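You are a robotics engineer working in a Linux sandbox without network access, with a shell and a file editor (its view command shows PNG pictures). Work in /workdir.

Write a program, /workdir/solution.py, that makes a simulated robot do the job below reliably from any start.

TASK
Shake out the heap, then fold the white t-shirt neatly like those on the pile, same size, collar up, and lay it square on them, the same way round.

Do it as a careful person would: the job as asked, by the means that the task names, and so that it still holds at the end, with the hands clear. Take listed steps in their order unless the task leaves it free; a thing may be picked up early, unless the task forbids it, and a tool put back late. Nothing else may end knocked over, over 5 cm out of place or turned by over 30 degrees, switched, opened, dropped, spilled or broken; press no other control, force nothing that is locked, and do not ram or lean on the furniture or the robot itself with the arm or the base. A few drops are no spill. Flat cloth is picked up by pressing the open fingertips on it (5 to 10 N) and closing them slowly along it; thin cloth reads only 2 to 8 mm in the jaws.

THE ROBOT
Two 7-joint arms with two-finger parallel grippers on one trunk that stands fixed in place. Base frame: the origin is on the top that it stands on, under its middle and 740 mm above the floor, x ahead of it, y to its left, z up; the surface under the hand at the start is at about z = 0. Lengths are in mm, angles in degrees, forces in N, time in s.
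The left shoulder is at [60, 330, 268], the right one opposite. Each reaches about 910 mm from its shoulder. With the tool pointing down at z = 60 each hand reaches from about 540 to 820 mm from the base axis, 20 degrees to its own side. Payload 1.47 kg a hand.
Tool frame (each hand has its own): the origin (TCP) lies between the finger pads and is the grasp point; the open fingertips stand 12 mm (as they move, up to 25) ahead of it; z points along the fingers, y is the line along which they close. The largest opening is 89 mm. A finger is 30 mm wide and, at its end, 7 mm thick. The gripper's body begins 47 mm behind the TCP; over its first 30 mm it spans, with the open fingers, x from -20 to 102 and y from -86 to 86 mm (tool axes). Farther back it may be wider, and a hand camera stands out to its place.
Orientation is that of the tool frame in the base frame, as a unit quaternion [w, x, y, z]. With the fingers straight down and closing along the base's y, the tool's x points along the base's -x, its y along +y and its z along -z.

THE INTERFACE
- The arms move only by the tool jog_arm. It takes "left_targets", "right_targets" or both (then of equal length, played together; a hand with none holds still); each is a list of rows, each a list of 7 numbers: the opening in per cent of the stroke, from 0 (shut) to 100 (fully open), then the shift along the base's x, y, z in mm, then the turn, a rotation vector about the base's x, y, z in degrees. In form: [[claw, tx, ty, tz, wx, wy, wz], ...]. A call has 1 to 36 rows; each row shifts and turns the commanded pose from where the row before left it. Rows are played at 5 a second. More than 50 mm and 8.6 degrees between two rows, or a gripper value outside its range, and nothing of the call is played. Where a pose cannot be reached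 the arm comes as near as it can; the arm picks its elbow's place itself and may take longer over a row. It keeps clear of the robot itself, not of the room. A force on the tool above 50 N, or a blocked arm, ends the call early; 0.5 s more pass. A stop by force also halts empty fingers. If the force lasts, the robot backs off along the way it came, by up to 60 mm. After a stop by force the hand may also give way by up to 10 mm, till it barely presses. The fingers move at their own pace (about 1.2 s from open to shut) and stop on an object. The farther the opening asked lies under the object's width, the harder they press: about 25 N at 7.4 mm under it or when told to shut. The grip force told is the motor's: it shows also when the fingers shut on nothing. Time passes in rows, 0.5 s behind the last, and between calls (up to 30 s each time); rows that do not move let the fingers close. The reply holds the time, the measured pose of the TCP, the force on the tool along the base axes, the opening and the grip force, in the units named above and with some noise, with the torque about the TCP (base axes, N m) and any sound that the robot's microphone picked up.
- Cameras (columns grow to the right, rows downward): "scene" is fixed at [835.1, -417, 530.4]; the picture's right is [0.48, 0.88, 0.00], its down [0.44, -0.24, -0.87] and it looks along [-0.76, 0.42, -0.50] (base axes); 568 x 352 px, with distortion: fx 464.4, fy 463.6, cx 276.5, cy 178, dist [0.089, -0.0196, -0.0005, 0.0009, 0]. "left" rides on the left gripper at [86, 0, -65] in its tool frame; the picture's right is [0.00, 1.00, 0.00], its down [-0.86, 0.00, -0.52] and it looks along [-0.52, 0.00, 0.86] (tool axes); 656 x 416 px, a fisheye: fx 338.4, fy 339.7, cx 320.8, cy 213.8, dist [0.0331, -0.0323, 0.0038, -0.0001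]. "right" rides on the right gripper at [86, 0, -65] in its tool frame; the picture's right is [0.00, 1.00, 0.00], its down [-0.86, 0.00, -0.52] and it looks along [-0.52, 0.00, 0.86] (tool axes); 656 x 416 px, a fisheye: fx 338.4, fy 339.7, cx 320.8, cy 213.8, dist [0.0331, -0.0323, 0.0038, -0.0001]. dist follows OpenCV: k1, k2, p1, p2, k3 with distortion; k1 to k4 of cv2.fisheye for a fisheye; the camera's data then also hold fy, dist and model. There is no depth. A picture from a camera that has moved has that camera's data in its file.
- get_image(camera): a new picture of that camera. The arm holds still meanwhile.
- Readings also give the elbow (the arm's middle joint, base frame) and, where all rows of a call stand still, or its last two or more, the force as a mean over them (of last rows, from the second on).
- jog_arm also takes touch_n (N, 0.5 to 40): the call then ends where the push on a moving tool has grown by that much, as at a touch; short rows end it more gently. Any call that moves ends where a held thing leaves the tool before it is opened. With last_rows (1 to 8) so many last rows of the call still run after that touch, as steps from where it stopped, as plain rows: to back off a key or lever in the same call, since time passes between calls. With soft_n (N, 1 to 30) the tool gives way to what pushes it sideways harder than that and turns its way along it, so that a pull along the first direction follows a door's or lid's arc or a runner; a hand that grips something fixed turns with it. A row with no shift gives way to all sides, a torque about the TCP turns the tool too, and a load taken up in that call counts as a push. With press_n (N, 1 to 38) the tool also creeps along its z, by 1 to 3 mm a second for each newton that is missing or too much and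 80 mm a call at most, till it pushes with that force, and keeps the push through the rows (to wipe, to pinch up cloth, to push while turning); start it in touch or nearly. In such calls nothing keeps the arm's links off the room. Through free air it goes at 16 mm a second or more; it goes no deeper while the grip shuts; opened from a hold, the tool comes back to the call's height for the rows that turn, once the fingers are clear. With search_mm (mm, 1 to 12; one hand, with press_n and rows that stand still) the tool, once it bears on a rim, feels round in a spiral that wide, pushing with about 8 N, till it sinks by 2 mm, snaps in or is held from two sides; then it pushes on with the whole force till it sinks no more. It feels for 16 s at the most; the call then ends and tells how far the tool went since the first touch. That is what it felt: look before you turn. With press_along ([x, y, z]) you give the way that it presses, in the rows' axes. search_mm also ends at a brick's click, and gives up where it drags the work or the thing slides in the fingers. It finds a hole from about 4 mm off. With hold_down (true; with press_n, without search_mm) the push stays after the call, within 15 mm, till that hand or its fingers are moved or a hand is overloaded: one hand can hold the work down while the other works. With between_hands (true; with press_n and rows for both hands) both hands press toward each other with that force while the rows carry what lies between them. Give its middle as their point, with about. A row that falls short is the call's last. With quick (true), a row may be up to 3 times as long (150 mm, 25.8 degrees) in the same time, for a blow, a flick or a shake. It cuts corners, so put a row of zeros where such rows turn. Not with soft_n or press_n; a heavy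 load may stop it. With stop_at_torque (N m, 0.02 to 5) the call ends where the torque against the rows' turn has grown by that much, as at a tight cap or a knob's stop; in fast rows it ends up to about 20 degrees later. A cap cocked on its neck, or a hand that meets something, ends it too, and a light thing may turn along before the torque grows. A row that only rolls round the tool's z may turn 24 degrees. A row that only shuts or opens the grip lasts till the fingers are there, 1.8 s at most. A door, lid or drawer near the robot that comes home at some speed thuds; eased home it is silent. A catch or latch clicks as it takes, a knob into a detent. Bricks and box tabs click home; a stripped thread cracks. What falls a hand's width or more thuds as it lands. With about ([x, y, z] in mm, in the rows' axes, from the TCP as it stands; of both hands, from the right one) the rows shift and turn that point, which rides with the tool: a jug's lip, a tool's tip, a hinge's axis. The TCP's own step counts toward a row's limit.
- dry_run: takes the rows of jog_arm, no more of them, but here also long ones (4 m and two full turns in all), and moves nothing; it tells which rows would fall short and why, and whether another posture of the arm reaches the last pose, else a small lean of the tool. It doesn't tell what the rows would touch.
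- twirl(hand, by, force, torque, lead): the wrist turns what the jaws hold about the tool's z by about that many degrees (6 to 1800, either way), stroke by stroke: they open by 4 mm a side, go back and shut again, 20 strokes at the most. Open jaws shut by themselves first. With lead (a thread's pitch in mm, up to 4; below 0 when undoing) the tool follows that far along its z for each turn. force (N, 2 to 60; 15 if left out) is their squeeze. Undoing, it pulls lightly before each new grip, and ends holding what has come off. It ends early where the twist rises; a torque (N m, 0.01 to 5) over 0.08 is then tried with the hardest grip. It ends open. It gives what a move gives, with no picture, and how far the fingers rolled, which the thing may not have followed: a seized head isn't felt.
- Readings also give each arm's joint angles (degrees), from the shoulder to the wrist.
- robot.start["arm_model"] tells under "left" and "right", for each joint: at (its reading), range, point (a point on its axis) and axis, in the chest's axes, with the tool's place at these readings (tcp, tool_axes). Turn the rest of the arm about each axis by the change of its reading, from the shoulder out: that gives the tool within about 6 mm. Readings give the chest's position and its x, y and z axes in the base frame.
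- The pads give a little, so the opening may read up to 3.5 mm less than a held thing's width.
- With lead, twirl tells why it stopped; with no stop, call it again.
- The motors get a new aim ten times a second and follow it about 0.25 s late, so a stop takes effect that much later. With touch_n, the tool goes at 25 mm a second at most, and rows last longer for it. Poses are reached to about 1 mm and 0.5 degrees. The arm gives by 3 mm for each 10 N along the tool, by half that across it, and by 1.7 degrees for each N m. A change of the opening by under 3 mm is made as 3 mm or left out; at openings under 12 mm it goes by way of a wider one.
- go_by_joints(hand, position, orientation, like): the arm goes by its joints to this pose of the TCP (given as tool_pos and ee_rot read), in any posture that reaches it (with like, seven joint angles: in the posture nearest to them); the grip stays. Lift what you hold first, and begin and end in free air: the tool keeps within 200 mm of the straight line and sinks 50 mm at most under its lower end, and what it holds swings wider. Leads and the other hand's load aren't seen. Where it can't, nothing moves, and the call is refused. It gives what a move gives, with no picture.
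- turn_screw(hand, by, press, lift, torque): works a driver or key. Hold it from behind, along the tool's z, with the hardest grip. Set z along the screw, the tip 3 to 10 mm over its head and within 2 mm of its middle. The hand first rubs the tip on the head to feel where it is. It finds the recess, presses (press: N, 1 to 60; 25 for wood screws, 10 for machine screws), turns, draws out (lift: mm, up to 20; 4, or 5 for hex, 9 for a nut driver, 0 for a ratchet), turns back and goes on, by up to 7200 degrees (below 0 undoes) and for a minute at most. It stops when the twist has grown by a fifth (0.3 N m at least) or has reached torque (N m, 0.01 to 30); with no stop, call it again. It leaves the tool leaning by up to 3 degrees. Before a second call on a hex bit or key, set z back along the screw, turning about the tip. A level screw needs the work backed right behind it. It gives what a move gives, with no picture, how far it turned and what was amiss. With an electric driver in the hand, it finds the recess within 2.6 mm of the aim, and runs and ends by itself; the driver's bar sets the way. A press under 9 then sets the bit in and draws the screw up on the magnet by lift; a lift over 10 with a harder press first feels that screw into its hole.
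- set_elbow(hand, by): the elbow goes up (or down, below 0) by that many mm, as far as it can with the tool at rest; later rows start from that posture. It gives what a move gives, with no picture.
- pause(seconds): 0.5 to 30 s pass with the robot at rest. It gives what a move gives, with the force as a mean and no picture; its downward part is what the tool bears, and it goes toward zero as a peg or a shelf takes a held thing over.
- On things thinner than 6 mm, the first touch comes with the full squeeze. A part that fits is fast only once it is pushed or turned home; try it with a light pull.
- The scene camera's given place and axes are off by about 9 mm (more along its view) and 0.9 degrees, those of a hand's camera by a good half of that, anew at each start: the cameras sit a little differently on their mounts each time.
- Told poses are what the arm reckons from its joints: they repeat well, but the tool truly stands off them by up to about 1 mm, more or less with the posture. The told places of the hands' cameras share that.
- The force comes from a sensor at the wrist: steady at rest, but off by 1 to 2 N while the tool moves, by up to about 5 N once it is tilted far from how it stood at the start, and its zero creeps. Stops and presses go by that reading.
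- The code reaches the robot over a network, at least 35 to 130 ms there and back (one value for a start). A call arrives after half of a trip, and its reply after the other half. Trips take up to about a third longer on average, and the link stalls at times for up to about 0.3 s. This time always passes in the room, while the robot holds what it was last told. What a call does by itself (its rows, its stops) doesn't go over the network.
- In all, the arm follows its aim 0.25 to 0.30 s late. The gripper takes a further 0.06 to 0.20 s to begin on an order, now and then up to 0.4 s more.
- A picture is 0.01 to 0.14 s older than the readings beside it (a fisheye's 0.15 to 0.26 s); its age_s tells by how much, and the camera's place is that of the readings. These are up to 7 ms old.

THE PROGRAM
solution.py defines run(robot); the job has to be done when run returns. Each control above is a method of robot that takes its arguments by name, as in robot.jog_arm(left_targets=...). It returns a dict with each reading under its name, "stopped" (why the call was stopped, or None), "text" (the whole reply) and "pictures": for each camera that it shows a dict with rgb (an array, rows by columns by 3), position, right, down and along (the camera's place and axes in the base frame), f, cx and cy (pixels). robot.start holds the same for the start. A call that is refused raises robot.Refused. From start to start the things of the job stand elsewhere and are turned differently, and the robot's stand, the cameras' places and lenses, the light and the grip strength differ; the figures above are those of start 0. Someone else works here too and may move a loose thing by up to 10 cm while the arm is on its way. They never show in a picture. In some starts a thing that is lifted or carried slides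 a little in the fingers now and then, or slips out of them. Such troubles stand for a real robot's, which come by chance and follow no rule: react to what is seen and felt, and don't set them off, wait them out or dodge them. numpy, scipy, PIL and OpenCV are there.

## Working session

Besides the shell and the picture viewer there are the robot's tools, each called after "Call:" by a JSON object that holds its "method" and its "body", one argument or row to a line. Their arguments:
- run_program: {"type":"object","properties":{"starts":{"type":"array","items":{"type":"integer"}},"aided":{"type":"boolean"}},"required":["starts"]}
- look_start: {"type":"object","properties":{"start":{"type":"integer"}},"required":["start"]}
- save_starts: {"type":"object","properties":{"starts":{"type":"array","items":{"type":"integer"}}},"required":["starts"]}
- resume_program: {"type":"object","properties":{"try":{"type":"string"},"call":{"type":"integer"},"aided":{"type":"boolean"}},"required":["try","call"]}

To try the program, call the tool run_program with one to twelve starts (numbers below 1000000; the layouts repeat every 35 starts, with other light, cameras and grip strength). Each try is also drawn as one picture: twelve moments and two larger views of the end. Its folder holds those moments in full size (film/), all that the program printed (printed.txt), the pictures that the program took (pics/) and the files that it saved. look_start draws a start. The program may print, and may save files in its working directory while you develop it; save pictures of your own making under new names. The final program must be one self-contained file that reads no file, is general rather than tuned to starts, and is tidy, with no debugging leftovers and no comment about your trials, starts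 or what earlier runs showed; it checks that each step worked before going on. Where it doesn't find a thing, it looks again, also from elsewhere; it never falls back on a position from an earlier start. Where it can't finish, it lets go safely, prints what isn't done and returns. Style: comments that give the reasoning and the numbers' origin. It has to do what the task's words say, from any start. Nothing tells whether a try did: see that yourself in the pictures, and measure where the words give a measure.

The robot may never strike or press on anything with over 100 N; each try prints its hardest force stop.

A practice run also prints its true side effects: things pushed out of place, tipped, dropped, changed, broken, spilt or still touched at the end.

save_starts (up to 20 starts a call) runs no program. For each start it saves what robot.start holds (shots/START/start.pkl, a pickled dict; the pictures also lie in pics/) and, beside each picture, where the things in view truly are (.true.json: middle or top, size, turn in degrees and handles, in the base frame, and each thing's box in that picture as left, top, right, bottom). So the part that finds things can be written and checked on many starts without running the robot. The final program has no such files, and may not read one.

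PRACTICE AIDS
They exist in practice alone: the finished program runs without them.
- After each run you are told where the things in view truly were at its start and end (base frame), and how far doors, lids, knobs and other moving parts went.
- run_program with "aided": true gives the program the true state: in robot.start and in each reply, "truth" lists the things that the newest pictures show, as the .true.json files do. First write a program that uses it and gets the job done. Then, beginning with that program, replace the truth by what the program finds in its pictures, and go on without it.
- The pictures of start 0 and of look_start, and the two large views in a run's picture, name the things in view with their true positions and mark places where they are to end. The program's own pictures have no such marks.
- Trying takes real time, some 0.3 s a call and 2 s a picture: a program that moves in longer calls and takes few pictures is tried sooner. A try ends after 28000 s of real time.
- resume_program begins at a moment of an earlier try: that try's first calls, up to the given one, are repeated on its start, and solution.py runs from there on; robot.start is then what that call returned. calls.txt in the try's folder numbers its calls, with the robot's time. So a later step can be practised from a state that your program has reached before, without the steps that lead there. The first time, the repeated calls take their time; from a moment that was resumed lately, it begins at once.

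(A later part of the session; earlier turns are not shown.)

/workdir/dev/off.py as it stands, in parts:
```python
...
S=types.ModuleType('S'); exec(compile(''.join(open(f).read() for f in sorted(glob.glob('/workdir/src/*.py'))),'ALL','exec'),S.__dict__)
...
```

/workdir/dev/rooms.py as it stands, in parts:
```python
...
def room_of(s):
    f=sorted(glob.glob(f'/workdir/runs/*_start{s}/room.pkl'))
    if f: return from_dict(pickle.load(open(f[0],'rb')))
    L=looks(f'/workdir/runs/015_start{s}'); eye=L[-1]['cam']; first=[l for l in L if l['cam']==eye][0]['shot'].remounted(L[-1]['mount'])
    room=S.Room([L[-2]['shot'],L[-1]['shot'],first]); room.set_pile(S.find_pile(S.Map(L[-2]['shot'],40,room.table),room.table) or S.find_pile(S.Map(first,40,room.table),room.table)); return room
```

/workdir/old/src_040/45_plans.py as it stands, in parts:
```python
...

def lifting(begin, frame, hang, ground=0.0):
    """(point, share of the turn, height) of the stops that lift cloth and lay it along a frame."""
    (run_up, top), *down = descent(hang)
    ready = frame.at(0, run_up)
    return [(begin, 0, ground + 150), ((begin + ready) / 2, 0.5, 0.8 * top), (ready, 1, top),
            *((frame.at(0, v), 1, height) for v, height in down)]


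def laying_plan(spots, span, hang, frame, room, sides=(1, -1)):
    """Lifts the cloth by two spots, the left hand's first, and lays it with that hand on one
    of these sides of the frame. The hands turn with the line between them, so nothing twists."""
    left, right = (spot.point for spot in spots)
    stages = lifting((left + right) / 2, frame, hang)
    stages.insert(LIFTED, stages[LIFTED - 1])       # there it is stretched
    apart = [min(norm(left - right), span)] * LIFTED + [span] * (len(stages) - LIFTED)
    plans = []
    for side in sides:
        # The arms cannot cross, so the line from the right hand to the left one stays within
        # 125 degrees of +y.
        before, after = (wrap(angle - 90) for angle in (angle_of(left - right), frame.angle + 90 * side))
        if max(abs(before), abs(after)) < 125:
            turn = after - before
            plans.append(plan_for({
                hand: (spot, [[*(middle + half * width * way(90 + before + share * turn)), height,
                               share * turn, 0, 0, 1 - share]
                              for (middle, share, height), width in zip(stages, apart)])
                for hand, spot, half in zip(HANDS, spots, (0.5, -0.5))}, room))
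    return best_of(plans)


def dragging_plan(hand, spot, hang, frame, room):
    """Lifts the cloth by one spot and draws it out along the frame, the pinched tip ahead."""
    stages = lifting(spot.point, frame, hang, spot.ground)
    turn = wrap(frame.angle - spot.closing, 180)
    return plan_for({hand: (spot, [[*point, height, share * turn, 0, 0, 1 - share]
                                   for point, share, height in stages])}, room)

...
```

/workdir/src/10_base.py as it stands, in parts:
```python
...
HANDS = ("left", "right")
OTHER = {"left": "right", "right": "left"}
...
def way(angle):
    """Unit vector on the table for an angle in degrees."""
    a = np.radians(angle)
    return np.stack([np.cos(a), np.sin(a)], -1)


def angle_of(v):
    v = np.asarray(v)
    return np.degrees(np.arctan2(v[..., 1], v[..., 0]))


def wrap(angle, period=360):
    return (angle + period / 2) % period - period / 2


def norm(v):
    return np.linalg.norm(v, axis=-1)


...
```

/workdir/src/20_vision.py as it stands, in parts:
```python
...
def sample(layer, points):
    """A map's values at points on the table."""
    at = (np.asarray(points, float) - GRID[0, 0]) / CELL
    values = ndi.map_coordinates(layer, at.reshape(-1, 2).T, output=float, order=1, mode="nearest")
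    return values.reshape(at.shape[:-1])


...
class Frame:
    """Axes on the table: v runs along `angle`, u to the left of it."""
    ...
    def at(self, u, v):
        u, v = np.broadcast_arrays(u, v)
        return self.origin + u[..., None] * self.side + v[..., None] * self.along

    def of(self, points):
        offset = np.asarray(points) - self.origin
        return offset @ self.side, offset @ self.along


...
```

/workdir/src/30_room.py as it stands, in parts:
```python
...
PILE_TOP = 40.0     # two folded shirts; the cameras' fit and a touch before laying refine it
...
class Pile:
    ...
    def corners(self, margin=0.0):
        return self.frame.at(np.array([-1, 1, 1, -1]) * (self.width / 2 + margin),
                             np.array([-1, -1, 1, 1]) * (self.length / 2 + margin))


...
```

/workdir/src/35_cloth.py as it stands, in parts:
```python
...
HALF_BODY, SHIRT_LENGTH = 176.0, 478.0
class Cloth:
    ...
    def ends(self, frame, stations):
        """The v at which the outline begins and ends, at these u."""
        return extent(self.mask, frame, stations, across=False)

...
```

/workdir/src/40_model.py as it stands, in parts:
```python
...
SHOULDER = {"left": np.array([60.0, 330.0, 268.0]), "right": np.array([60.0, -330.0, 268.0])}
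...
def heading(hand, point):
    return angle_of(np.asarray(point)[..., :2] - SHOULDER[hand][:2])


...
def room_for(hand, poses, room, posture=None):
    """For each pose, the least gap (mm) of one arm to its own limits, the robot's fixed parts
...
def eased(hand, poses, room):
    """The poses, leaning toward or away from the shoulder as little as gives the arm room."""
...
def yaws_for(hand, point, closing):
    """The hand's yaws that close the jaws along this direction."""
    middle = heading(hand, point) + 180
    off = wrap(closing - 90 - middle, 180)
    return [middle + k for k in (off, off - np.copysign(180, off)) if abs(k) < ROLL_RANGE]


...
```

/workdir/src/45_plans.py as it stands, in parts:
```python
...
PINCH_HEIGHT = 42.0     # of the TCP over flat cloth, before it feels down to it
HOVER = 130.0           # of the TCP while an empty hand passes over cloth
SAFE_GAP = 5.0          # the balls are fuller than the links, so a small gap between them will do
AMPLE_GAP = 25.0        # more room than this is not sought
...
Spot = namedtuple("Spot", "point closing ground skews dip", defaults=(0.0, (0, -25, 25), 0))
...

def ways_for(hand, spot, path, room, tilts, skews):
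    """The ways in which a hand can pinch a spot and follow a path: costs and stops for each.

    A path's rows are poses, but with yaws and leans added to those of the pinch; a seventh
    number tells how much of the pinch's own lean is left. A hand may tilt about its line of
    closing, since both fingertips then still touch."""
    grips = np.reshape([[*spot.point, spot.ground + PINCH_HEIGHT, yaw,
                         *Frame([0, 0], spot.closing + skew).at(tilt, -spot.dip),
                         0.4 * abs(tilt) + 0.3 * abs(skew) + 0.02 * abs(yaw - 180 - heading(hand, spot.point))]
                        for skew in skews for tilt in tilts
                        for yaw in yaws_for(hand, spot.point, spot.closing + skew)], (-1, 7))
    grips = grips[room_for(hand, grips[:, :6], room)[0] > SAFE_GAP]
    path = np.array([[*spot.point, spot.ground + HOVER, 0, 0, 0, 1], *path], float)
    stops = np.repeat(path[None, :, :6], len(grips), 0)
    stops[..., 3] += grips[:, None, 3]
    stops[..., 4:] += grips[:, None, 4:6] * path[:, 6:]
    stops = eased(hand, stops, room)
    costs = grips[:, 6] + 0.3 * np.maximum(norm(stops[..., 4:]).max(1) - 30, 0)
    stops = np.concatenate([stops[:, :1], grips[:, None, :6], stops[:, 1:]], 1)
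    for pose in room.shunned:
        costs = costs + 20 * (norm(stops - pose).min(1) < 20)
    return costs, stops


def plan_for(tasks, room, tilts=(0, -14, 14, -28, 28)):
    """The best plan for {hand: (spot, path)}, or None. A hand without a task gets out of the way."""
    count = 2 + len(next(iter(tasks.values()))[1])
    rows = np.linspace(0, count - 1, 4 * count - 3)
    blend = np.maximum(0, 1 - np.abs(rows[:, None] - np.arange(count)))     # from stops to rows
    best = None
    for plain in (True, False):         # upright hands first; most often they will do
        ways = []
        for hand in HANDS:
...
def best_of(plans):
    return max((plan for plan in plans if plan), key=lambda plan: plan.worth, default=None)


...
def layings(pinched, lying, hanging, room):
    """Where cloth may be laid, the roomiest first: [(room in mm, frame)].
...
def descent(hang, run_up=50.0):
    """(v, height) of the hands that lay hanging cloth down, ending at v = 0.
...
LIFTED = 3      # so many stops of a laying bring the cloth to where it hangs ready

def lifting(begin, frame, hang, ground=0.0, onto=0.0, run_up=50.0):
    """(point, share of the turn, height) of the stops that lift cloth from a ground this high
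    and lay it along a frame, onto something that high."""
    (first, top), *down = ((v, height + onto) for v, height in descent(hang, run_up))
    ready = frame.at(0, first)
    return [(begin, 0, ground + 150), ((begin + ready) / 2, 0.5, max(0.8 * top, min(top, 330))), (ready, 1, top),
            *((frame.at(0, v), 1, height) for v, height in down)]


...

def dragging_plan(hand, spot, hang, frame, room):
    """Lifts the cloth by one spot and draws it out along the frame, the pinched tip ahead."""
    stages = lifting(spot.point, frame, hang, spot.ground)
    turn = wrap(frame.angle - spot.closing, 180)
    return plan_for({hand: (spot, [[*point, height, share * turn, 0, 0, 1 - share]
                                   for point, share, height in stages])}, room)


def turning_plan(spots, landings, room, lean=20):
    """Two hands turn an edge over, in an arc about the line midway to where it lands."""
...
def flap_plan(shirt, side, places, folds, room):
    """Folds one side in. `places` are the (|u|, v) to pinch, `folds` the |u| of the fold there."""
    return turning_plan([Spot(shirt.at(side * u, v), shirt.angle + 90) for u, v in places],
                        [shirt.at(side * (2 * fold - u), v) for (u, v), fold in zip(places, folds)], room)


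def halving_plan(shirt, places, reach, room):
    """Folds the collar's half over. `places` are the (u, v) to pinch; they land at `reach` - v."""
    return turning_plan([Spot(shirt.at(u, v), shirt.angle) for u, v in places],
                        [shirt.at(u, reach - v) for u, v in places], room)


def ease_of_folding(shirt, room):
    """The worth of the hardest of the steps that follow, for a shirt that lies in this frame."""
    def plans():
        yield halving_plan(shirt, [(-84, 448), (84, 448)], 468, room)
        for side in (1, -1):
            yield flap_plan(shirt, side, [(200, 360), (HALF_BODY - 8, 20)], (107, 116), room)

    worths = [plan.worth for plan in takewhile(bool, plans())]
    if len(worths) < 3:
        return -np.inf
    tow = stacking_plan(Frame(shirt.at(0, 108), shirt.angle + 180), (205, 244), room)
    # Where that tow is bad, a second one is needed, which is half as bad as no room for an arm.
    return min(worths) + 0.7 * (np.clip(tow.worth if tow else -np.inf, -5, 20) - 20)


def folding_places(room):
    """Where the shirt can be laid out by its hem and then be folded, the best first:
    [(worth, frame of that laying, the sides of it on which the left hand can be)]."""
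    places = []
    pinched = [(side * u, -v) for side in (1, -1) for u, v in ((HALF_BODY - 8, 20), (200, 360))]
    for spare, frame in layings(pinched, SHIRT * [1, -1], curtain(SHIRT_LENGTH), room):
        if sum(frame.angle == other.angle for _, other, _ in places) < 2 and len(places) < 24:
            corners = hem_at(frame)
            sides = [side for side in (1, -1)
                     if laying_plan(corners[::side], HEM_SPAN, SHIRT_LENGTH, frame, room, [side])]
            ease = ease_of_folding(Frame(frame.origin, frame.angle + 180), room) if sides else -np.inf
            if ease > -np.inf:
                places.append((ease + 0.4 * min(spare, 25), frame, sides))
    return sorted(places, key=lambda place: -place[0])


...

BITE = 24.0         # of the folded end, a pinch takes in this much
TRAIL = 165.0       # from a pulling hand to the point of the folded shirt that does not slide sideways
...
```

```bash
cd /workdir; export OMP_NUM_THREADS=1 OPENBLAS_NUM_THREADS=1; mkdir -p old/src_050; cp src/*.py old/src_050/; python3 - <<'E'
s=open('src/45_plans.py').read()
def rep(a,b):
    global s
    assert s.count(a)==1,(s.count(a),a)
    s=s.replace(a,b)
def between(a,b,new):
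    global s
    i=s.index(a); j=s.index(b,i) if b else len(s)
    s=s[:i]+new+s[j:]
between('def ways_for','def plan_for','''def ways_for(hand, spot, path, room, tilts, skews):
    """The ways in which a hand can pinch a spot and follow a path: costs and stops for each.

    A hand may tilt about its line of closing, since both fingertips then still touch. A path's
    rows are poses, with the yaw counted from the pinch's, and the share of that tilt that stays."""
    options = np.reshape([(skew, tilt, yaw) for skew in skews for tilt in tilts
                          for yaw in yaws_for(hand, spot.point, spot.closing + skew)], (-1, 3))
    rows = np.array([*([*spot.point, spot.ground + height, 0, 0, 0, 1] for height in (HOVER, PINCH_HEIGHT)), *path], float)
    skew, tilt, yaw = options.T[..., None]
    stops = np.repeat(rows[None, :, :6], len(options), 0)
    stops[..., 3] += yaw
    stops[..., 4:] += (tilt * rows[:, 6])[..., None] * way(spot.closing + skew + rows[:, 3] + 90)
    stops[:, :2, 4:] -= spot.dip * way(spot.closing + skew)
    costs = np.abs(options - [0, 0, 180 + heading(hand, spot.point)]) @ [0.3, 0.4, 0.02]
    clear = room_for(hand, stops[:, 1], room)[0] > SAFE_GAP
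    wanted, costs = stops[clear], costs[clear]
    stops = eased(hand, wanted, room)
    stops[:, 1] = wanted[:, 1]
    # Any other lean twists the cloth in the fingers.
    costs += 0.15 * norm(stops - wanted).max(1) + 0.3 * np.maximum(norm(stops[..., 4:]).max(1) - 35, 0)
    for pose in room.shunned:
        costs += 20 * (norm(stops - pose).min(1) < 20)
    return costs, stops


''')
between('def lifting','def dragging_plan','''def lifting(begin, frame, hang, ground=0.0):
    """(point, share of the turn, height) of the stops that lift cloth from a ground this high
    and lay it along a frame."""
    (first, top), *down = descent(hang)
    ready = frame.at(0, first)
    return [(begin, 0, ground + 150), ((begin + ready) / 2, 0.5, max(0.8 * top, min(top, 330))), (ready, 1, top),
            *((frame.at(0, v), 1, height) for v, height in down)]


def two_handed(spots, frame, side, stages, room):
    """Takes two spots, the left hand's first, and ends with that hand on this side of the frame.

    The hands turn with the line between them, so nothing twists. A stage is (that line's middle,
    share of the turn, height, its length, how far the hands lean ahead, share of their tilt)."""
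    # The arms cannot cross, so the line from the right hand to the left one stays within
    # 125 degrees of +y.
    before, after = (wrap(angle - 90) for angle in (angle_of(spots[0].point - spots[1].point), frame.angle + 90 * side))
    if max(abs(before), abs(after)) > 125:
        return None
    turn = after - before
    return plan_for({hand: (spot, [[*(middle + half * span * way(90 + before + share * turn)), height, share * turn,
                                    *(-lean * frame.along), tilt] for middle, share, height, span, lean, tilt in stages])
                     for hand, spot, half in zip(HANDS, spots, (0.5, -0.5))}, room)


def laying_plan(spots, span, hang, frame, room, sides=(1, -1)):
    """Lifts the cloth by two spots, stretches it to a span and lays it along a frame."""
    left, right = (spot.point for spot in spots)
    stages = lifting((left + right) / 2, frame, hang)
    stages = [(middle, share, height, apart, 0, 1 - share)
              for part, apart in ((stages[:LIFTED], min(norm(left - right), span)), (stages[LIFTED - 1:], span))
              for middle, share, height in part]
    return best_of(two_handed(spots, frame, side, stages, room) for side in sides)


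''')
between('def halving_plan','def folding_places','''def halving_plan(shirt, places, reach, room):
    """Folds the hem's half over. `places` are the (u, v) to pinch; they land at `reach` - v."""
    return turning_plan([Spot(shirt.at(u, v), shirt.angle) for u, v in places],
                        [shirt.at(u, reach - v) for u, v in places], room)


def ease_of_folding(shirt, room):
    """The worth of the hardest of the steps that follow, for a shirt that lies in this frame."""
    def plans():
        yield halving_plan(shirt, [(-83, 8), (83, 8)], SHIRT_LENGTH + OVERSHOOT, room)
        for side in (1, -1):
            yield flap_plan(shirt, side, [(200, 360), (HALF_BODY - 8, 20)], (107, 116), room)
        yield best_rolling(Packet(Frame(shirt.at(0, 372), shirt.angle), length=260), room)

    worths = [plan.worth for plan in takewhile(bool, plans())]
    return min(worths) if len(worths) == 4 else -np.inf


''')
between('BITE = 24.0',None,'''# The shirt once it is folded: its frame (at its middle, v toward the collar), its size, and the
# v of its open end at the two corners. The sizes given here serve for plans made ahead.
Packet = namedtuple("Packet", "frame width length ends", defaults=(206.0, 240.0, (112.0, 112.0)))
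OVERSHOOT = 12.0    # the hem is laid this far beyond the collar; rolling over takes it back
GRIP_IN = 18.0      # from a side of the folded shirt to the middle of the fingers at its corner
TRAIL = 165.0       # from a pulling hand to the point of the folded shirt that does not slide sideways


def corners_of(packet):
    return packet.frame.at(np.array([-1, 1, 1, -1]) * packet.width / 2, np.array([-1, -1, 1, 1]) * packet.length / 2)


def rolling_plan(packet, back, room):
    """Turns the folded shirt over by its fold: drags it back this far, then leads the fold over
    the open end. Gives the plan and the shirt afterwards.

    The hands stay so low that the open end lies on the table till it flips; hanging free, its
    folded-in sides would open."""
    frame, fold = packet.frame, 12 - packet.length / 2
    spots = [Spot(frame.at(side * (packet.width / 2 - GRIP_IN), fold), frame.angle, 6, (0, -12, 12)) for side in (1, -1)]
    arc = [(-30, 80, 0), (-back, 150, 0), (150 - back, 165, 10), (310 - back, 150, 20), (385 - back, 75, 20), (425 - back, 36, 20)]
    rolled = Packet(Frame(frame.at(0, fold + 330 - back), frame.angle + 180))
    if sample(room.free, [*corners_of(rolled), *(corners_of(packet)[:2] - back * frame.along)]).min() < 0:
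        return None, rolled
    paths = [[[*(spot.point + v * frame.along), height, 0, *(-lean * frame.along), 1] for v, height, lean in arc]
             for spot in spots]
    return best_of(plan_for(dict(zip(hands, zip(spots, paths))), room) for hands in (HANDS, HANDS[::-1])), rolled


def best_rolling(packet, room):
    """The roll that does best, counting the way to the pile from where it ends."""
    plans = []
    for back in (180, 260, 110):
        plan, rolled = rolling_plan(packet, back, room)
        if plan and all(plan.worth > other.worth for other in plans):
            onward = stacking_plan(rolled, room) or staging_plan(rolled, room, 6)
            plans += [plan._replace(worth=min(plan.worth, onward.worth))] if onward else []
    return best_of(plans)


def carrying_plan(packet, goal, room, onto=0.0, lean=0.0):
    """Lifts the folded shirt by the corners of its open end and lays it in another frame.

    So both ends of each folded-in side are held, and it hangs as a closed pouch. The outer
    fingers dip to the table, or they would pass over the lowest layers."""
    frame, half = packet.frame, packet.width / 2 - GRIP_IN
    spots = [Spot(frame.at(side * half, end - 18), frame.angle, 6, (0, -10, 10), 12) for side, end in zip((1, -1), packet.ends)]
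    held = np.mean(packet.ends) - 18 - 14       # closing takes in 14 mm more
    (first, top), *down = ((v + held, height + onto) for v, height in descent(held + packet.length / 2, 10))
    begin, ready, span = frame.at(0, held), goal.at(0, first), 2 * half + 4
    stages = [(begin, 0, top, span, 0, 1), ((begin + ready) / 2, 0.5, top, span, lean / 2, 1), (ready, 1, top, span, lean, 1),
              *((goal.at(0, v), 1, height, span, share * lean, 1) for (v, height), share in zip(down, (1, 0.6, 0.3, 0)))]
    return best_of(two_handed(spots[::side], goal, side, stages, room) for side in (1, -1))


def trailed(angle, path):
    """The direction in which the folded shirt trails after a pull along a path, given the one
    before; and the widest angle between the two on the way."""
    widest = 0
    for move in np.diff(path, axis=0):
        off = wrap(angle - angle_of(move))
        angle += 2 * np.degrees(np.arctan(np.tan(np.radians(off / 2)) * np.exp(-norm(move) / TRAIL))) - off
        widest = max(widest, abs(off))
    return angle, widest


def fold_corner(packet, side):
    """A corner of the fold, and the direction of the diagonal that ends there."""
    corner = packet.frame.at(side * packet.width / 2, -packet.length / 2)
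    return corner, angle_of(corner - packet.frame.origin)


def pulling_plan(packet, room, outermost=None):
    """Pulls the shirt, which lies partly on the pile, into place by a corner of its fold.

    There one pinch gets all layers, and the shirt follows like a trailer; a bend in the way turns
    it. `outermost` gives the outline's true corner for a direction."""
    options = []
    for side in (1, -1):
        (corner, diagonal), (goal, wanted) = (fold_corner(k, side) for k in (packet, Packet(room.pile.frame)))
        begin = (outermost(diagonal) if outermost else corner) - 26 * way(diagonal)
        end = goal - 44 * way(wanted)       # closing takes in 18 mm more
        for bend in np.arange(-0.4, 0.41, 0.05):
            via = (begin + end) / 2 + bend * norm(end - begin) * way(angle_of(end - begin) + 90)
            turn, widest = trailed(diagonal, [begin, via, end]) - np.array([diagonal, 0])
            askew = abs(wrap(packet.frame.angle + turn - room.pile.frame.angle))
            if widest < 70:         # pulled more sideways than that, the cloth folds over
                options.append((2 * askew + (widest / 25) ** 2, begin, via, end, diagonal, turn))
    if not options:
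        return None
    cost, begin, via, end, diagonal, turn = min(options, key=lambda option: option[0])
    low, rise = PILE_TOP + 46, min(0.35 * norm(end - begin), 70)
    path = [[*begin, low, 0, 0, 0, 1], [*via, low + rise, turn / 2, 0, 0, 1], [*end, low, turn, 0, 0, 1]]
    plan = plan_for({room.pile.hand: (Spot(begin, diagonal, PILE_TOP + 4, (0, -20, 20)), path)}, room)
    return plan and plan._replace(worth=plan.worth - cost)


def stations(room):
    """Where the folded shirt may be put down on its way, about as the pile lies; the best first."""
    outline = corners_of(Packet(Frame([0, -90], 90)))
    frames = layings(outline[2:], outline, [(0, -230)], room)
    frames.sort(key=lambda item: 0.3 * abs(wrap(item[1].angle - room.pile.frame.angle))
                + 0.05 * abs(item[1].origin[1]) - min(item[0], 50))
    return [Frame(frame.at(0, -90), frame.angle) for _, frame in frames]


def landings(room):
    """The best ways to lay the shirt on the pile: [(cost, frame, lean of the hands)].

    Where the farther hand does not reach, it is laid short, for the nearer one to pull it on."""
    pile, options = room.pile.frame, [(0.0, room.pile.frame)]
    for side, pull, askew in product((1, -1), (40, 60, 80, 100, 125, 150, 180, 210), (0, -15, 15, -30, 30)):
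        goal, diagonal = fold_corner(Packet(pile), side)
        way_in = diagonal + askew
        turn = askew - 2 * np.degrees(np.arctan(np.tan(np.radians(askew / 2)) * np.exp(pull / TRAIL)))
        corner = fold_corner(Packet(Frame([0, 0], pile.angle + turn)), side)[0]
        options.append((8 + 0.08 * pull + 0.15 * abs(turn), Frame(goal - pull * way(way_in) - corner, pile.angle + turn)))
    start, far, found = Packet(room.stations[0]), SHOULDER[OTHER[room.pile.hand]][:2], []
    for cost, frame in sorted(options, key=lambda option: option[0]):
        # Leaning by 60 degrees, a hand reaches 910 mm at the most.
        if len(found) < 6 and norm(corners_of(Packet(frame))[:2] - far).min() < 910:
            plans = [(carrying_plan(start, frame, room, PILE_TOP + 10, lean), lean) for lean in (0, 20, 35)]
            plan, lean = max(plans, key=lambda item: item[0].worth if item[0] else -np.inf)
            if plan and (not cost or pulling_plan(Packet(frame), room)):
                found.append((plan.worth - cost, cost, frame, lean))
    return [item[1:] for item in sorted(found, key=lambda item: -item[0])[:3]]


def stacking_plan(packet, room):
    plans = ((carrying_plan(packet, frame, room, PILE_TOP + 10, lean), cost - room.landings[0][0])
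             for cost, frame, lean in room.landings)
    return best_of(plan and plan._replace(worth=plan.worth - cost) for plan, cost in plans)


def staging_plan(packet, room, tries=40):
    """Carries the shirt to a place on the table from which it gets to the pile; that second pinch
    counts as much as no room at all for an arm."""
    for frame in room.stations[:tries]:
        plan = carrying_plan(packet, frame, room)
        onward = plan and stacking_plan(Packet(frame), room)
        if onward:
            return plan._replace(worth=min(plan.worth, onward.worth) - AMPLE_GAP)
    return None
''')
open('src/45_plans.py','w').write(s)
E
cat > dev/t12.py <<'E'
import sys,time; sys.path.insert(0,'/workdir/dev')
from off import *; from rooms import room_of
for s in map(int,sys.argv[1:]) if len(sys.argv)>1 else range(35):
    R=room_of(s); t=time.time(); R.stations=S.stations(R); st=R.stations[0]; L=R.landings=S.landings(R); t=time.time()-t; P=R.pile.frame
    out=[]
    for c,F,lean in L:
        p=S.carrying_plan(S.Packet(st),F,R,50,lean); far=S.OTHER[R.pile.hand]
        out.append(f"{np.round(P.of(F.origin)).astype(int).tolist()} t{S.wrap(F.angle-P.angle):.0f} l{lean} w{p.worth:.0f} far{max(S.norm(k[far][4:]) for k in p.stops):.0f}")
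    print(s,f'{t:.0f}s',P.origin.round(),round(P.angle),'st',st.origin.round(),st.angle,' | '.join(out),flush=True)
E
(python3 dev/t12.py $(seq 0 2 34) > out/l0.txt &  python3 dev/t12.py $(seq 1 2 34) > out/l1.txt; wait) 2>&1 | tail; sort -n out/l0.txt out/l1.txt
```

```text
0 1s [ 448. -504.] 186 st [377.  12.] 190.0 [0, 0] t0 l20 w-8 far60 | [-24, 30] t4 l20 w-2 far48 | [-26, 30] t0 l0 w-4 far48
1 1s [ 399. -376.] 180 st [394.  -4.] 180.0 [0, 0] t0 l20 w4 far34 | [-26, 30] t0 l35 w6 far35 | [-24, 30] t4 l35 w6 far35
2 1s [ 392. -463.] 186 st [377.  12.] 190.0 [0, 0] t0 l20 w0 far43 | [-26, 30] t0 l20 w3 far37 | [-24, 30] t4 l20 w3 far37
3 1s [ 456. -459.] 169 st [409.  -4.] 170.0 [-24, 30] t4 l20 w-1 far46 | [0, 0] t0 l0 w-14 far60 | [-26, 30] t0 l20 w-4 far52
4 4s [ 368. -596.] 185 st [362.  -4.] 180.0 
5 1s [ 362. -523.] 176 st [362.  -4.] 180.0 [0, 0] t0 l0 w-12 far54 | [-26, 28] t-4 l0 w-3 far48 | [-26, 30] t0 l20 w-6 far50
6 1s [330. 403.] -48 st [230.  65.] 310.0 [26, 28] t4 l35 w5 far43 | [26, 30] t0 l35 w4 far43 | [24, 30] t-4 l35 w4 far44
7 1s [ 378. -455.] 179 st [394.  -4.] 180.0 [0, 0] t0 l20 w-1 far44 | [-26, 30] t0 l0 w2 far30 | [-24, 30] t4 l20 w2 far38
8 1s [ 426. -435.] 190 st [377.  12.] 190.0 [0, 0] t0 l0 w1 far36 | [-24, 30] t4 l20 w4 far31 | [-26, 30] t0 l20 w3 far37
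9 1s [ 448. -480.] 170 st [409.  -4.] 170.0 [-26, 30] t0 l20 w-4 far52 | [-21, 26] t8 l0 w-4 far48 | [-26, 28] t-4 l20 w-6 far59
10 1s [ 403. -409.] -155 st [382.  41.] 210.0 [0, 0] t0 l20 w4 far29 | [-26, 30] t0 l20 w5 far25 | [-24, 30] t4 l0 w5 far12
11 1s [ 408. -421.] 184 st [394.  -4.] 180.0 [0, 0] t0 l20 w2 far38 | [-26, 30] t0 l20 w4 far33 | [-26, 28] t-4 l20 w4 far34
12 1s [ 425. -370.] 181 st [394.  -4.] 180.0 [0, 0] t0 l20 w4 far34 | [-26, 30] t0 l35 w6 far35 | [-24, 30] t4 l35 w6 far35
13 1s [ 502. -458.] 181 st [426.  -4.] 180.0 [0, 0] t0 l0 w-10 far60 | [-26, 30] t0 l0 w1 far48 | [-26, 28] t-4 l0 w-2 far54
14 1s [ 382. -426.] 168 st [377.  -4.] 170.0 [0, 0] t0 l20 w-1 far46 | [-24, 30] t4 l20 w4 far35 | [-26, 30] t0 l0 w1 far36
15 1s [ 395. -380.] 189 st [377.  12.] 190.0 [0, 0] t0 l20 w4 far33 | [-26, 30] t0 l35 w7 far35 | [-26, 28] t-4 l35 w7 far35
16 1s [ 399. -409.] 158 st [357. -35.] 160.0 [0, 0] t0 l20 w-4 far54 | [-26, 30] t0 l0 w2 far36 | [-24, 30] t4 l0 w2 far36
17 1s [ 478. -510.] 182 st [394.  -4.] 180.0 [-35, 45] t6 l0 w-5 far48 | [-39, 46] t0 l20 w-6 far56 | [-24, 30] t4 l0 w-7 far54
18 1s [ 370. -488.] 163 st [357. -35.] 160.0 [0, 0] t0 l0 w-10 far60 | [-24, 30] t4 l20 w-1 far46 | [-26, 30] t0 l20 w-3 far53
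19 1s [ 457. -501.] 176 st [394.  -4.] 180.0 [-39, 46] t0 l0 w-5 far48 | [-21, 26] t8 l20 w-6 far55 | [-26, 30] t0 l0 w-7 far54
20 1s [ 440. -452.] 178 st [394.  -4.] 180.0 [0, 0] t0 l35 w-5 far59 | [-24, 30] t4 l0 w1 far36 | [-26, 30] t0 l20 w-1 far45
21 1s [ 427. -409.] 172 st [377.  -4.] 170.0 [0, 0] t0 l20 w-1 far46 | [-26, 30] t0 l20 w4 far35 | [-24, 30] t4 l20 w4 far35
22 7s [ 340. -319.] 183 st [314.  -4.] 180.0 
23 1s [ 490. -557.] 175 st [394.  -4.] 180.0 [-41, 63] t22 l0 w-5 far48 | [-36, 51] t17 l0 w-8 far54 | [-46, 60] t9 l0 w-12 far54
24 1s [ 485. -449.] 184 st [394.  -4.] 180.0 [0, 0] t0 l20 w-6 far56 | [-26, 30] t0 l20 w-1 far44 | [-24, 30] t4 l20 w-1 far44
25 1s [ 455. -478.] 177 st [426.  -4.] 180.0 [0, 0] t0 l0 w-10 far60 | [-26, 30] t0 l0 w1 far48 | [-24, 30] t4 l0 w-2 far48
26 1s [ 444. -378.] 179 st [394.  -4.] 180.0 [0, 0] t0 l35 w2 far44 | [-26, 30] t0 l20 w5 far29 | [-24, 30] t4 l20 w5 far29
27 1s [327. 452.] -47 st [278.  49.] 310.0 [26, 30] t0 l35 w3 far53 | [26, 28] t4 l35 w2 far52 | [0, 0] t0 l35 w-16 far55
28 1s [340. 422.] -52 st [246.  65.] 310.0 [26, 28] t4 l35 w4 far48 | [26, 30] t0 l35 w2 far49 | [0, 0] t0 l35 w-11 far51
29 1s [ 440. -410.] 186 st [377.  12.] 190.0 [0, 0] t0 l20 w2 far38 | [-26, 30] t0 l20 w4 far33 | [-24, 30] t4 l20 w4 far32
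30 1s [332. 432.] -45 st [262.  65.] 310.0 [26, 28] t4 l35 w8 far47 | [26, 30] t0 l35 w7 far47 | [0, 0] t0 l35 w-17 far50
31 1s [ 487. -448.] -168 st [425.  28.] 190.0 [0, 0] t0 l0 w-3 far48 | [-26, 30] t0 l0 w1 far36 | [-24, 30] t4 l0 w1 far36
32 1s [ 337. -462.] 163 st [357. -35.] 160.0 [0, 0] t0 l20 w-3 far52 | [-24, 30] t4 l20 w2 far40 | [-26, 30] t0 l20 w1 far41
33 1s [ 477. -546.] 192 st [377.  12.] 190.0 [-35, 45] t6 l0 w-4 far48 | [-24, 30] t4 l0 w-7 far54 | [-21, 26] t8 l20 w-7 far56
34 1s [ 472. -389.] -169 st [377.  12.] 190.0 [0, 0] t0 l20 w2 far38 | [-26, 30] t0 l20 w4 far33 | [-24, 30] t4 l20 w4 far32
```

```bash
cd /workdir; ls; ls src dev; wc -l src/*.py
```

```text
__pycache__
dev
old
out
pics
runs
shots
solution.py
src
start0
dev:
cam.py
ctx.py
ctxdata.py
design.py
e1.py
e10.py
e11.py
e12.py
e13.py
e14.py
e15.py
e16.py
e17.py
e18.py
e19.py
e2.py
e20.py
e21.py
e22.py
e23.py
e24.py
e25.py
e26.py
e27.py
e28.py
e29.py
e3.py
e30.py
e31.py
e32.py
e33.py
e34.py
e35.py
e36.py
e4.py
e5.py
e6.py
fake.py
feas.py
feas2.py
fin.py
flaps.py
flat.py
hand.py
ids.py
kin.py
lib0.py
lib1.py
lib2.py
logp.py
mk.sh
off.py
ov.py
pics.py
post.sh
res.py
res2.py
rooms.py
row.py
sheet.py
stackim.py
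t1.py
t10.py
t11.py
t12.py
t2.py
t3.py
t4.py
t5.py
t6.py
t7.py
t8.py
t9.py
tk.py
tow.py
var.py
var.sh
vis1.py
zoom.py

src:
10_base.py
20_vision.py
30_room.py
35_cloth.py
40_model.py
45_plans.py
50_arms.py
70_job.py
80_run.py
   49 src/10_base.py
  147 src/20_vision.py
  211 src/30_room.py
  178 src/35_cloth.py
  214 src/40_model.py
  479 src/45_plans.py
  150 src/50_arms.py
  432 src/70_job.py
   23 src/80_run.py
 1883 total
```

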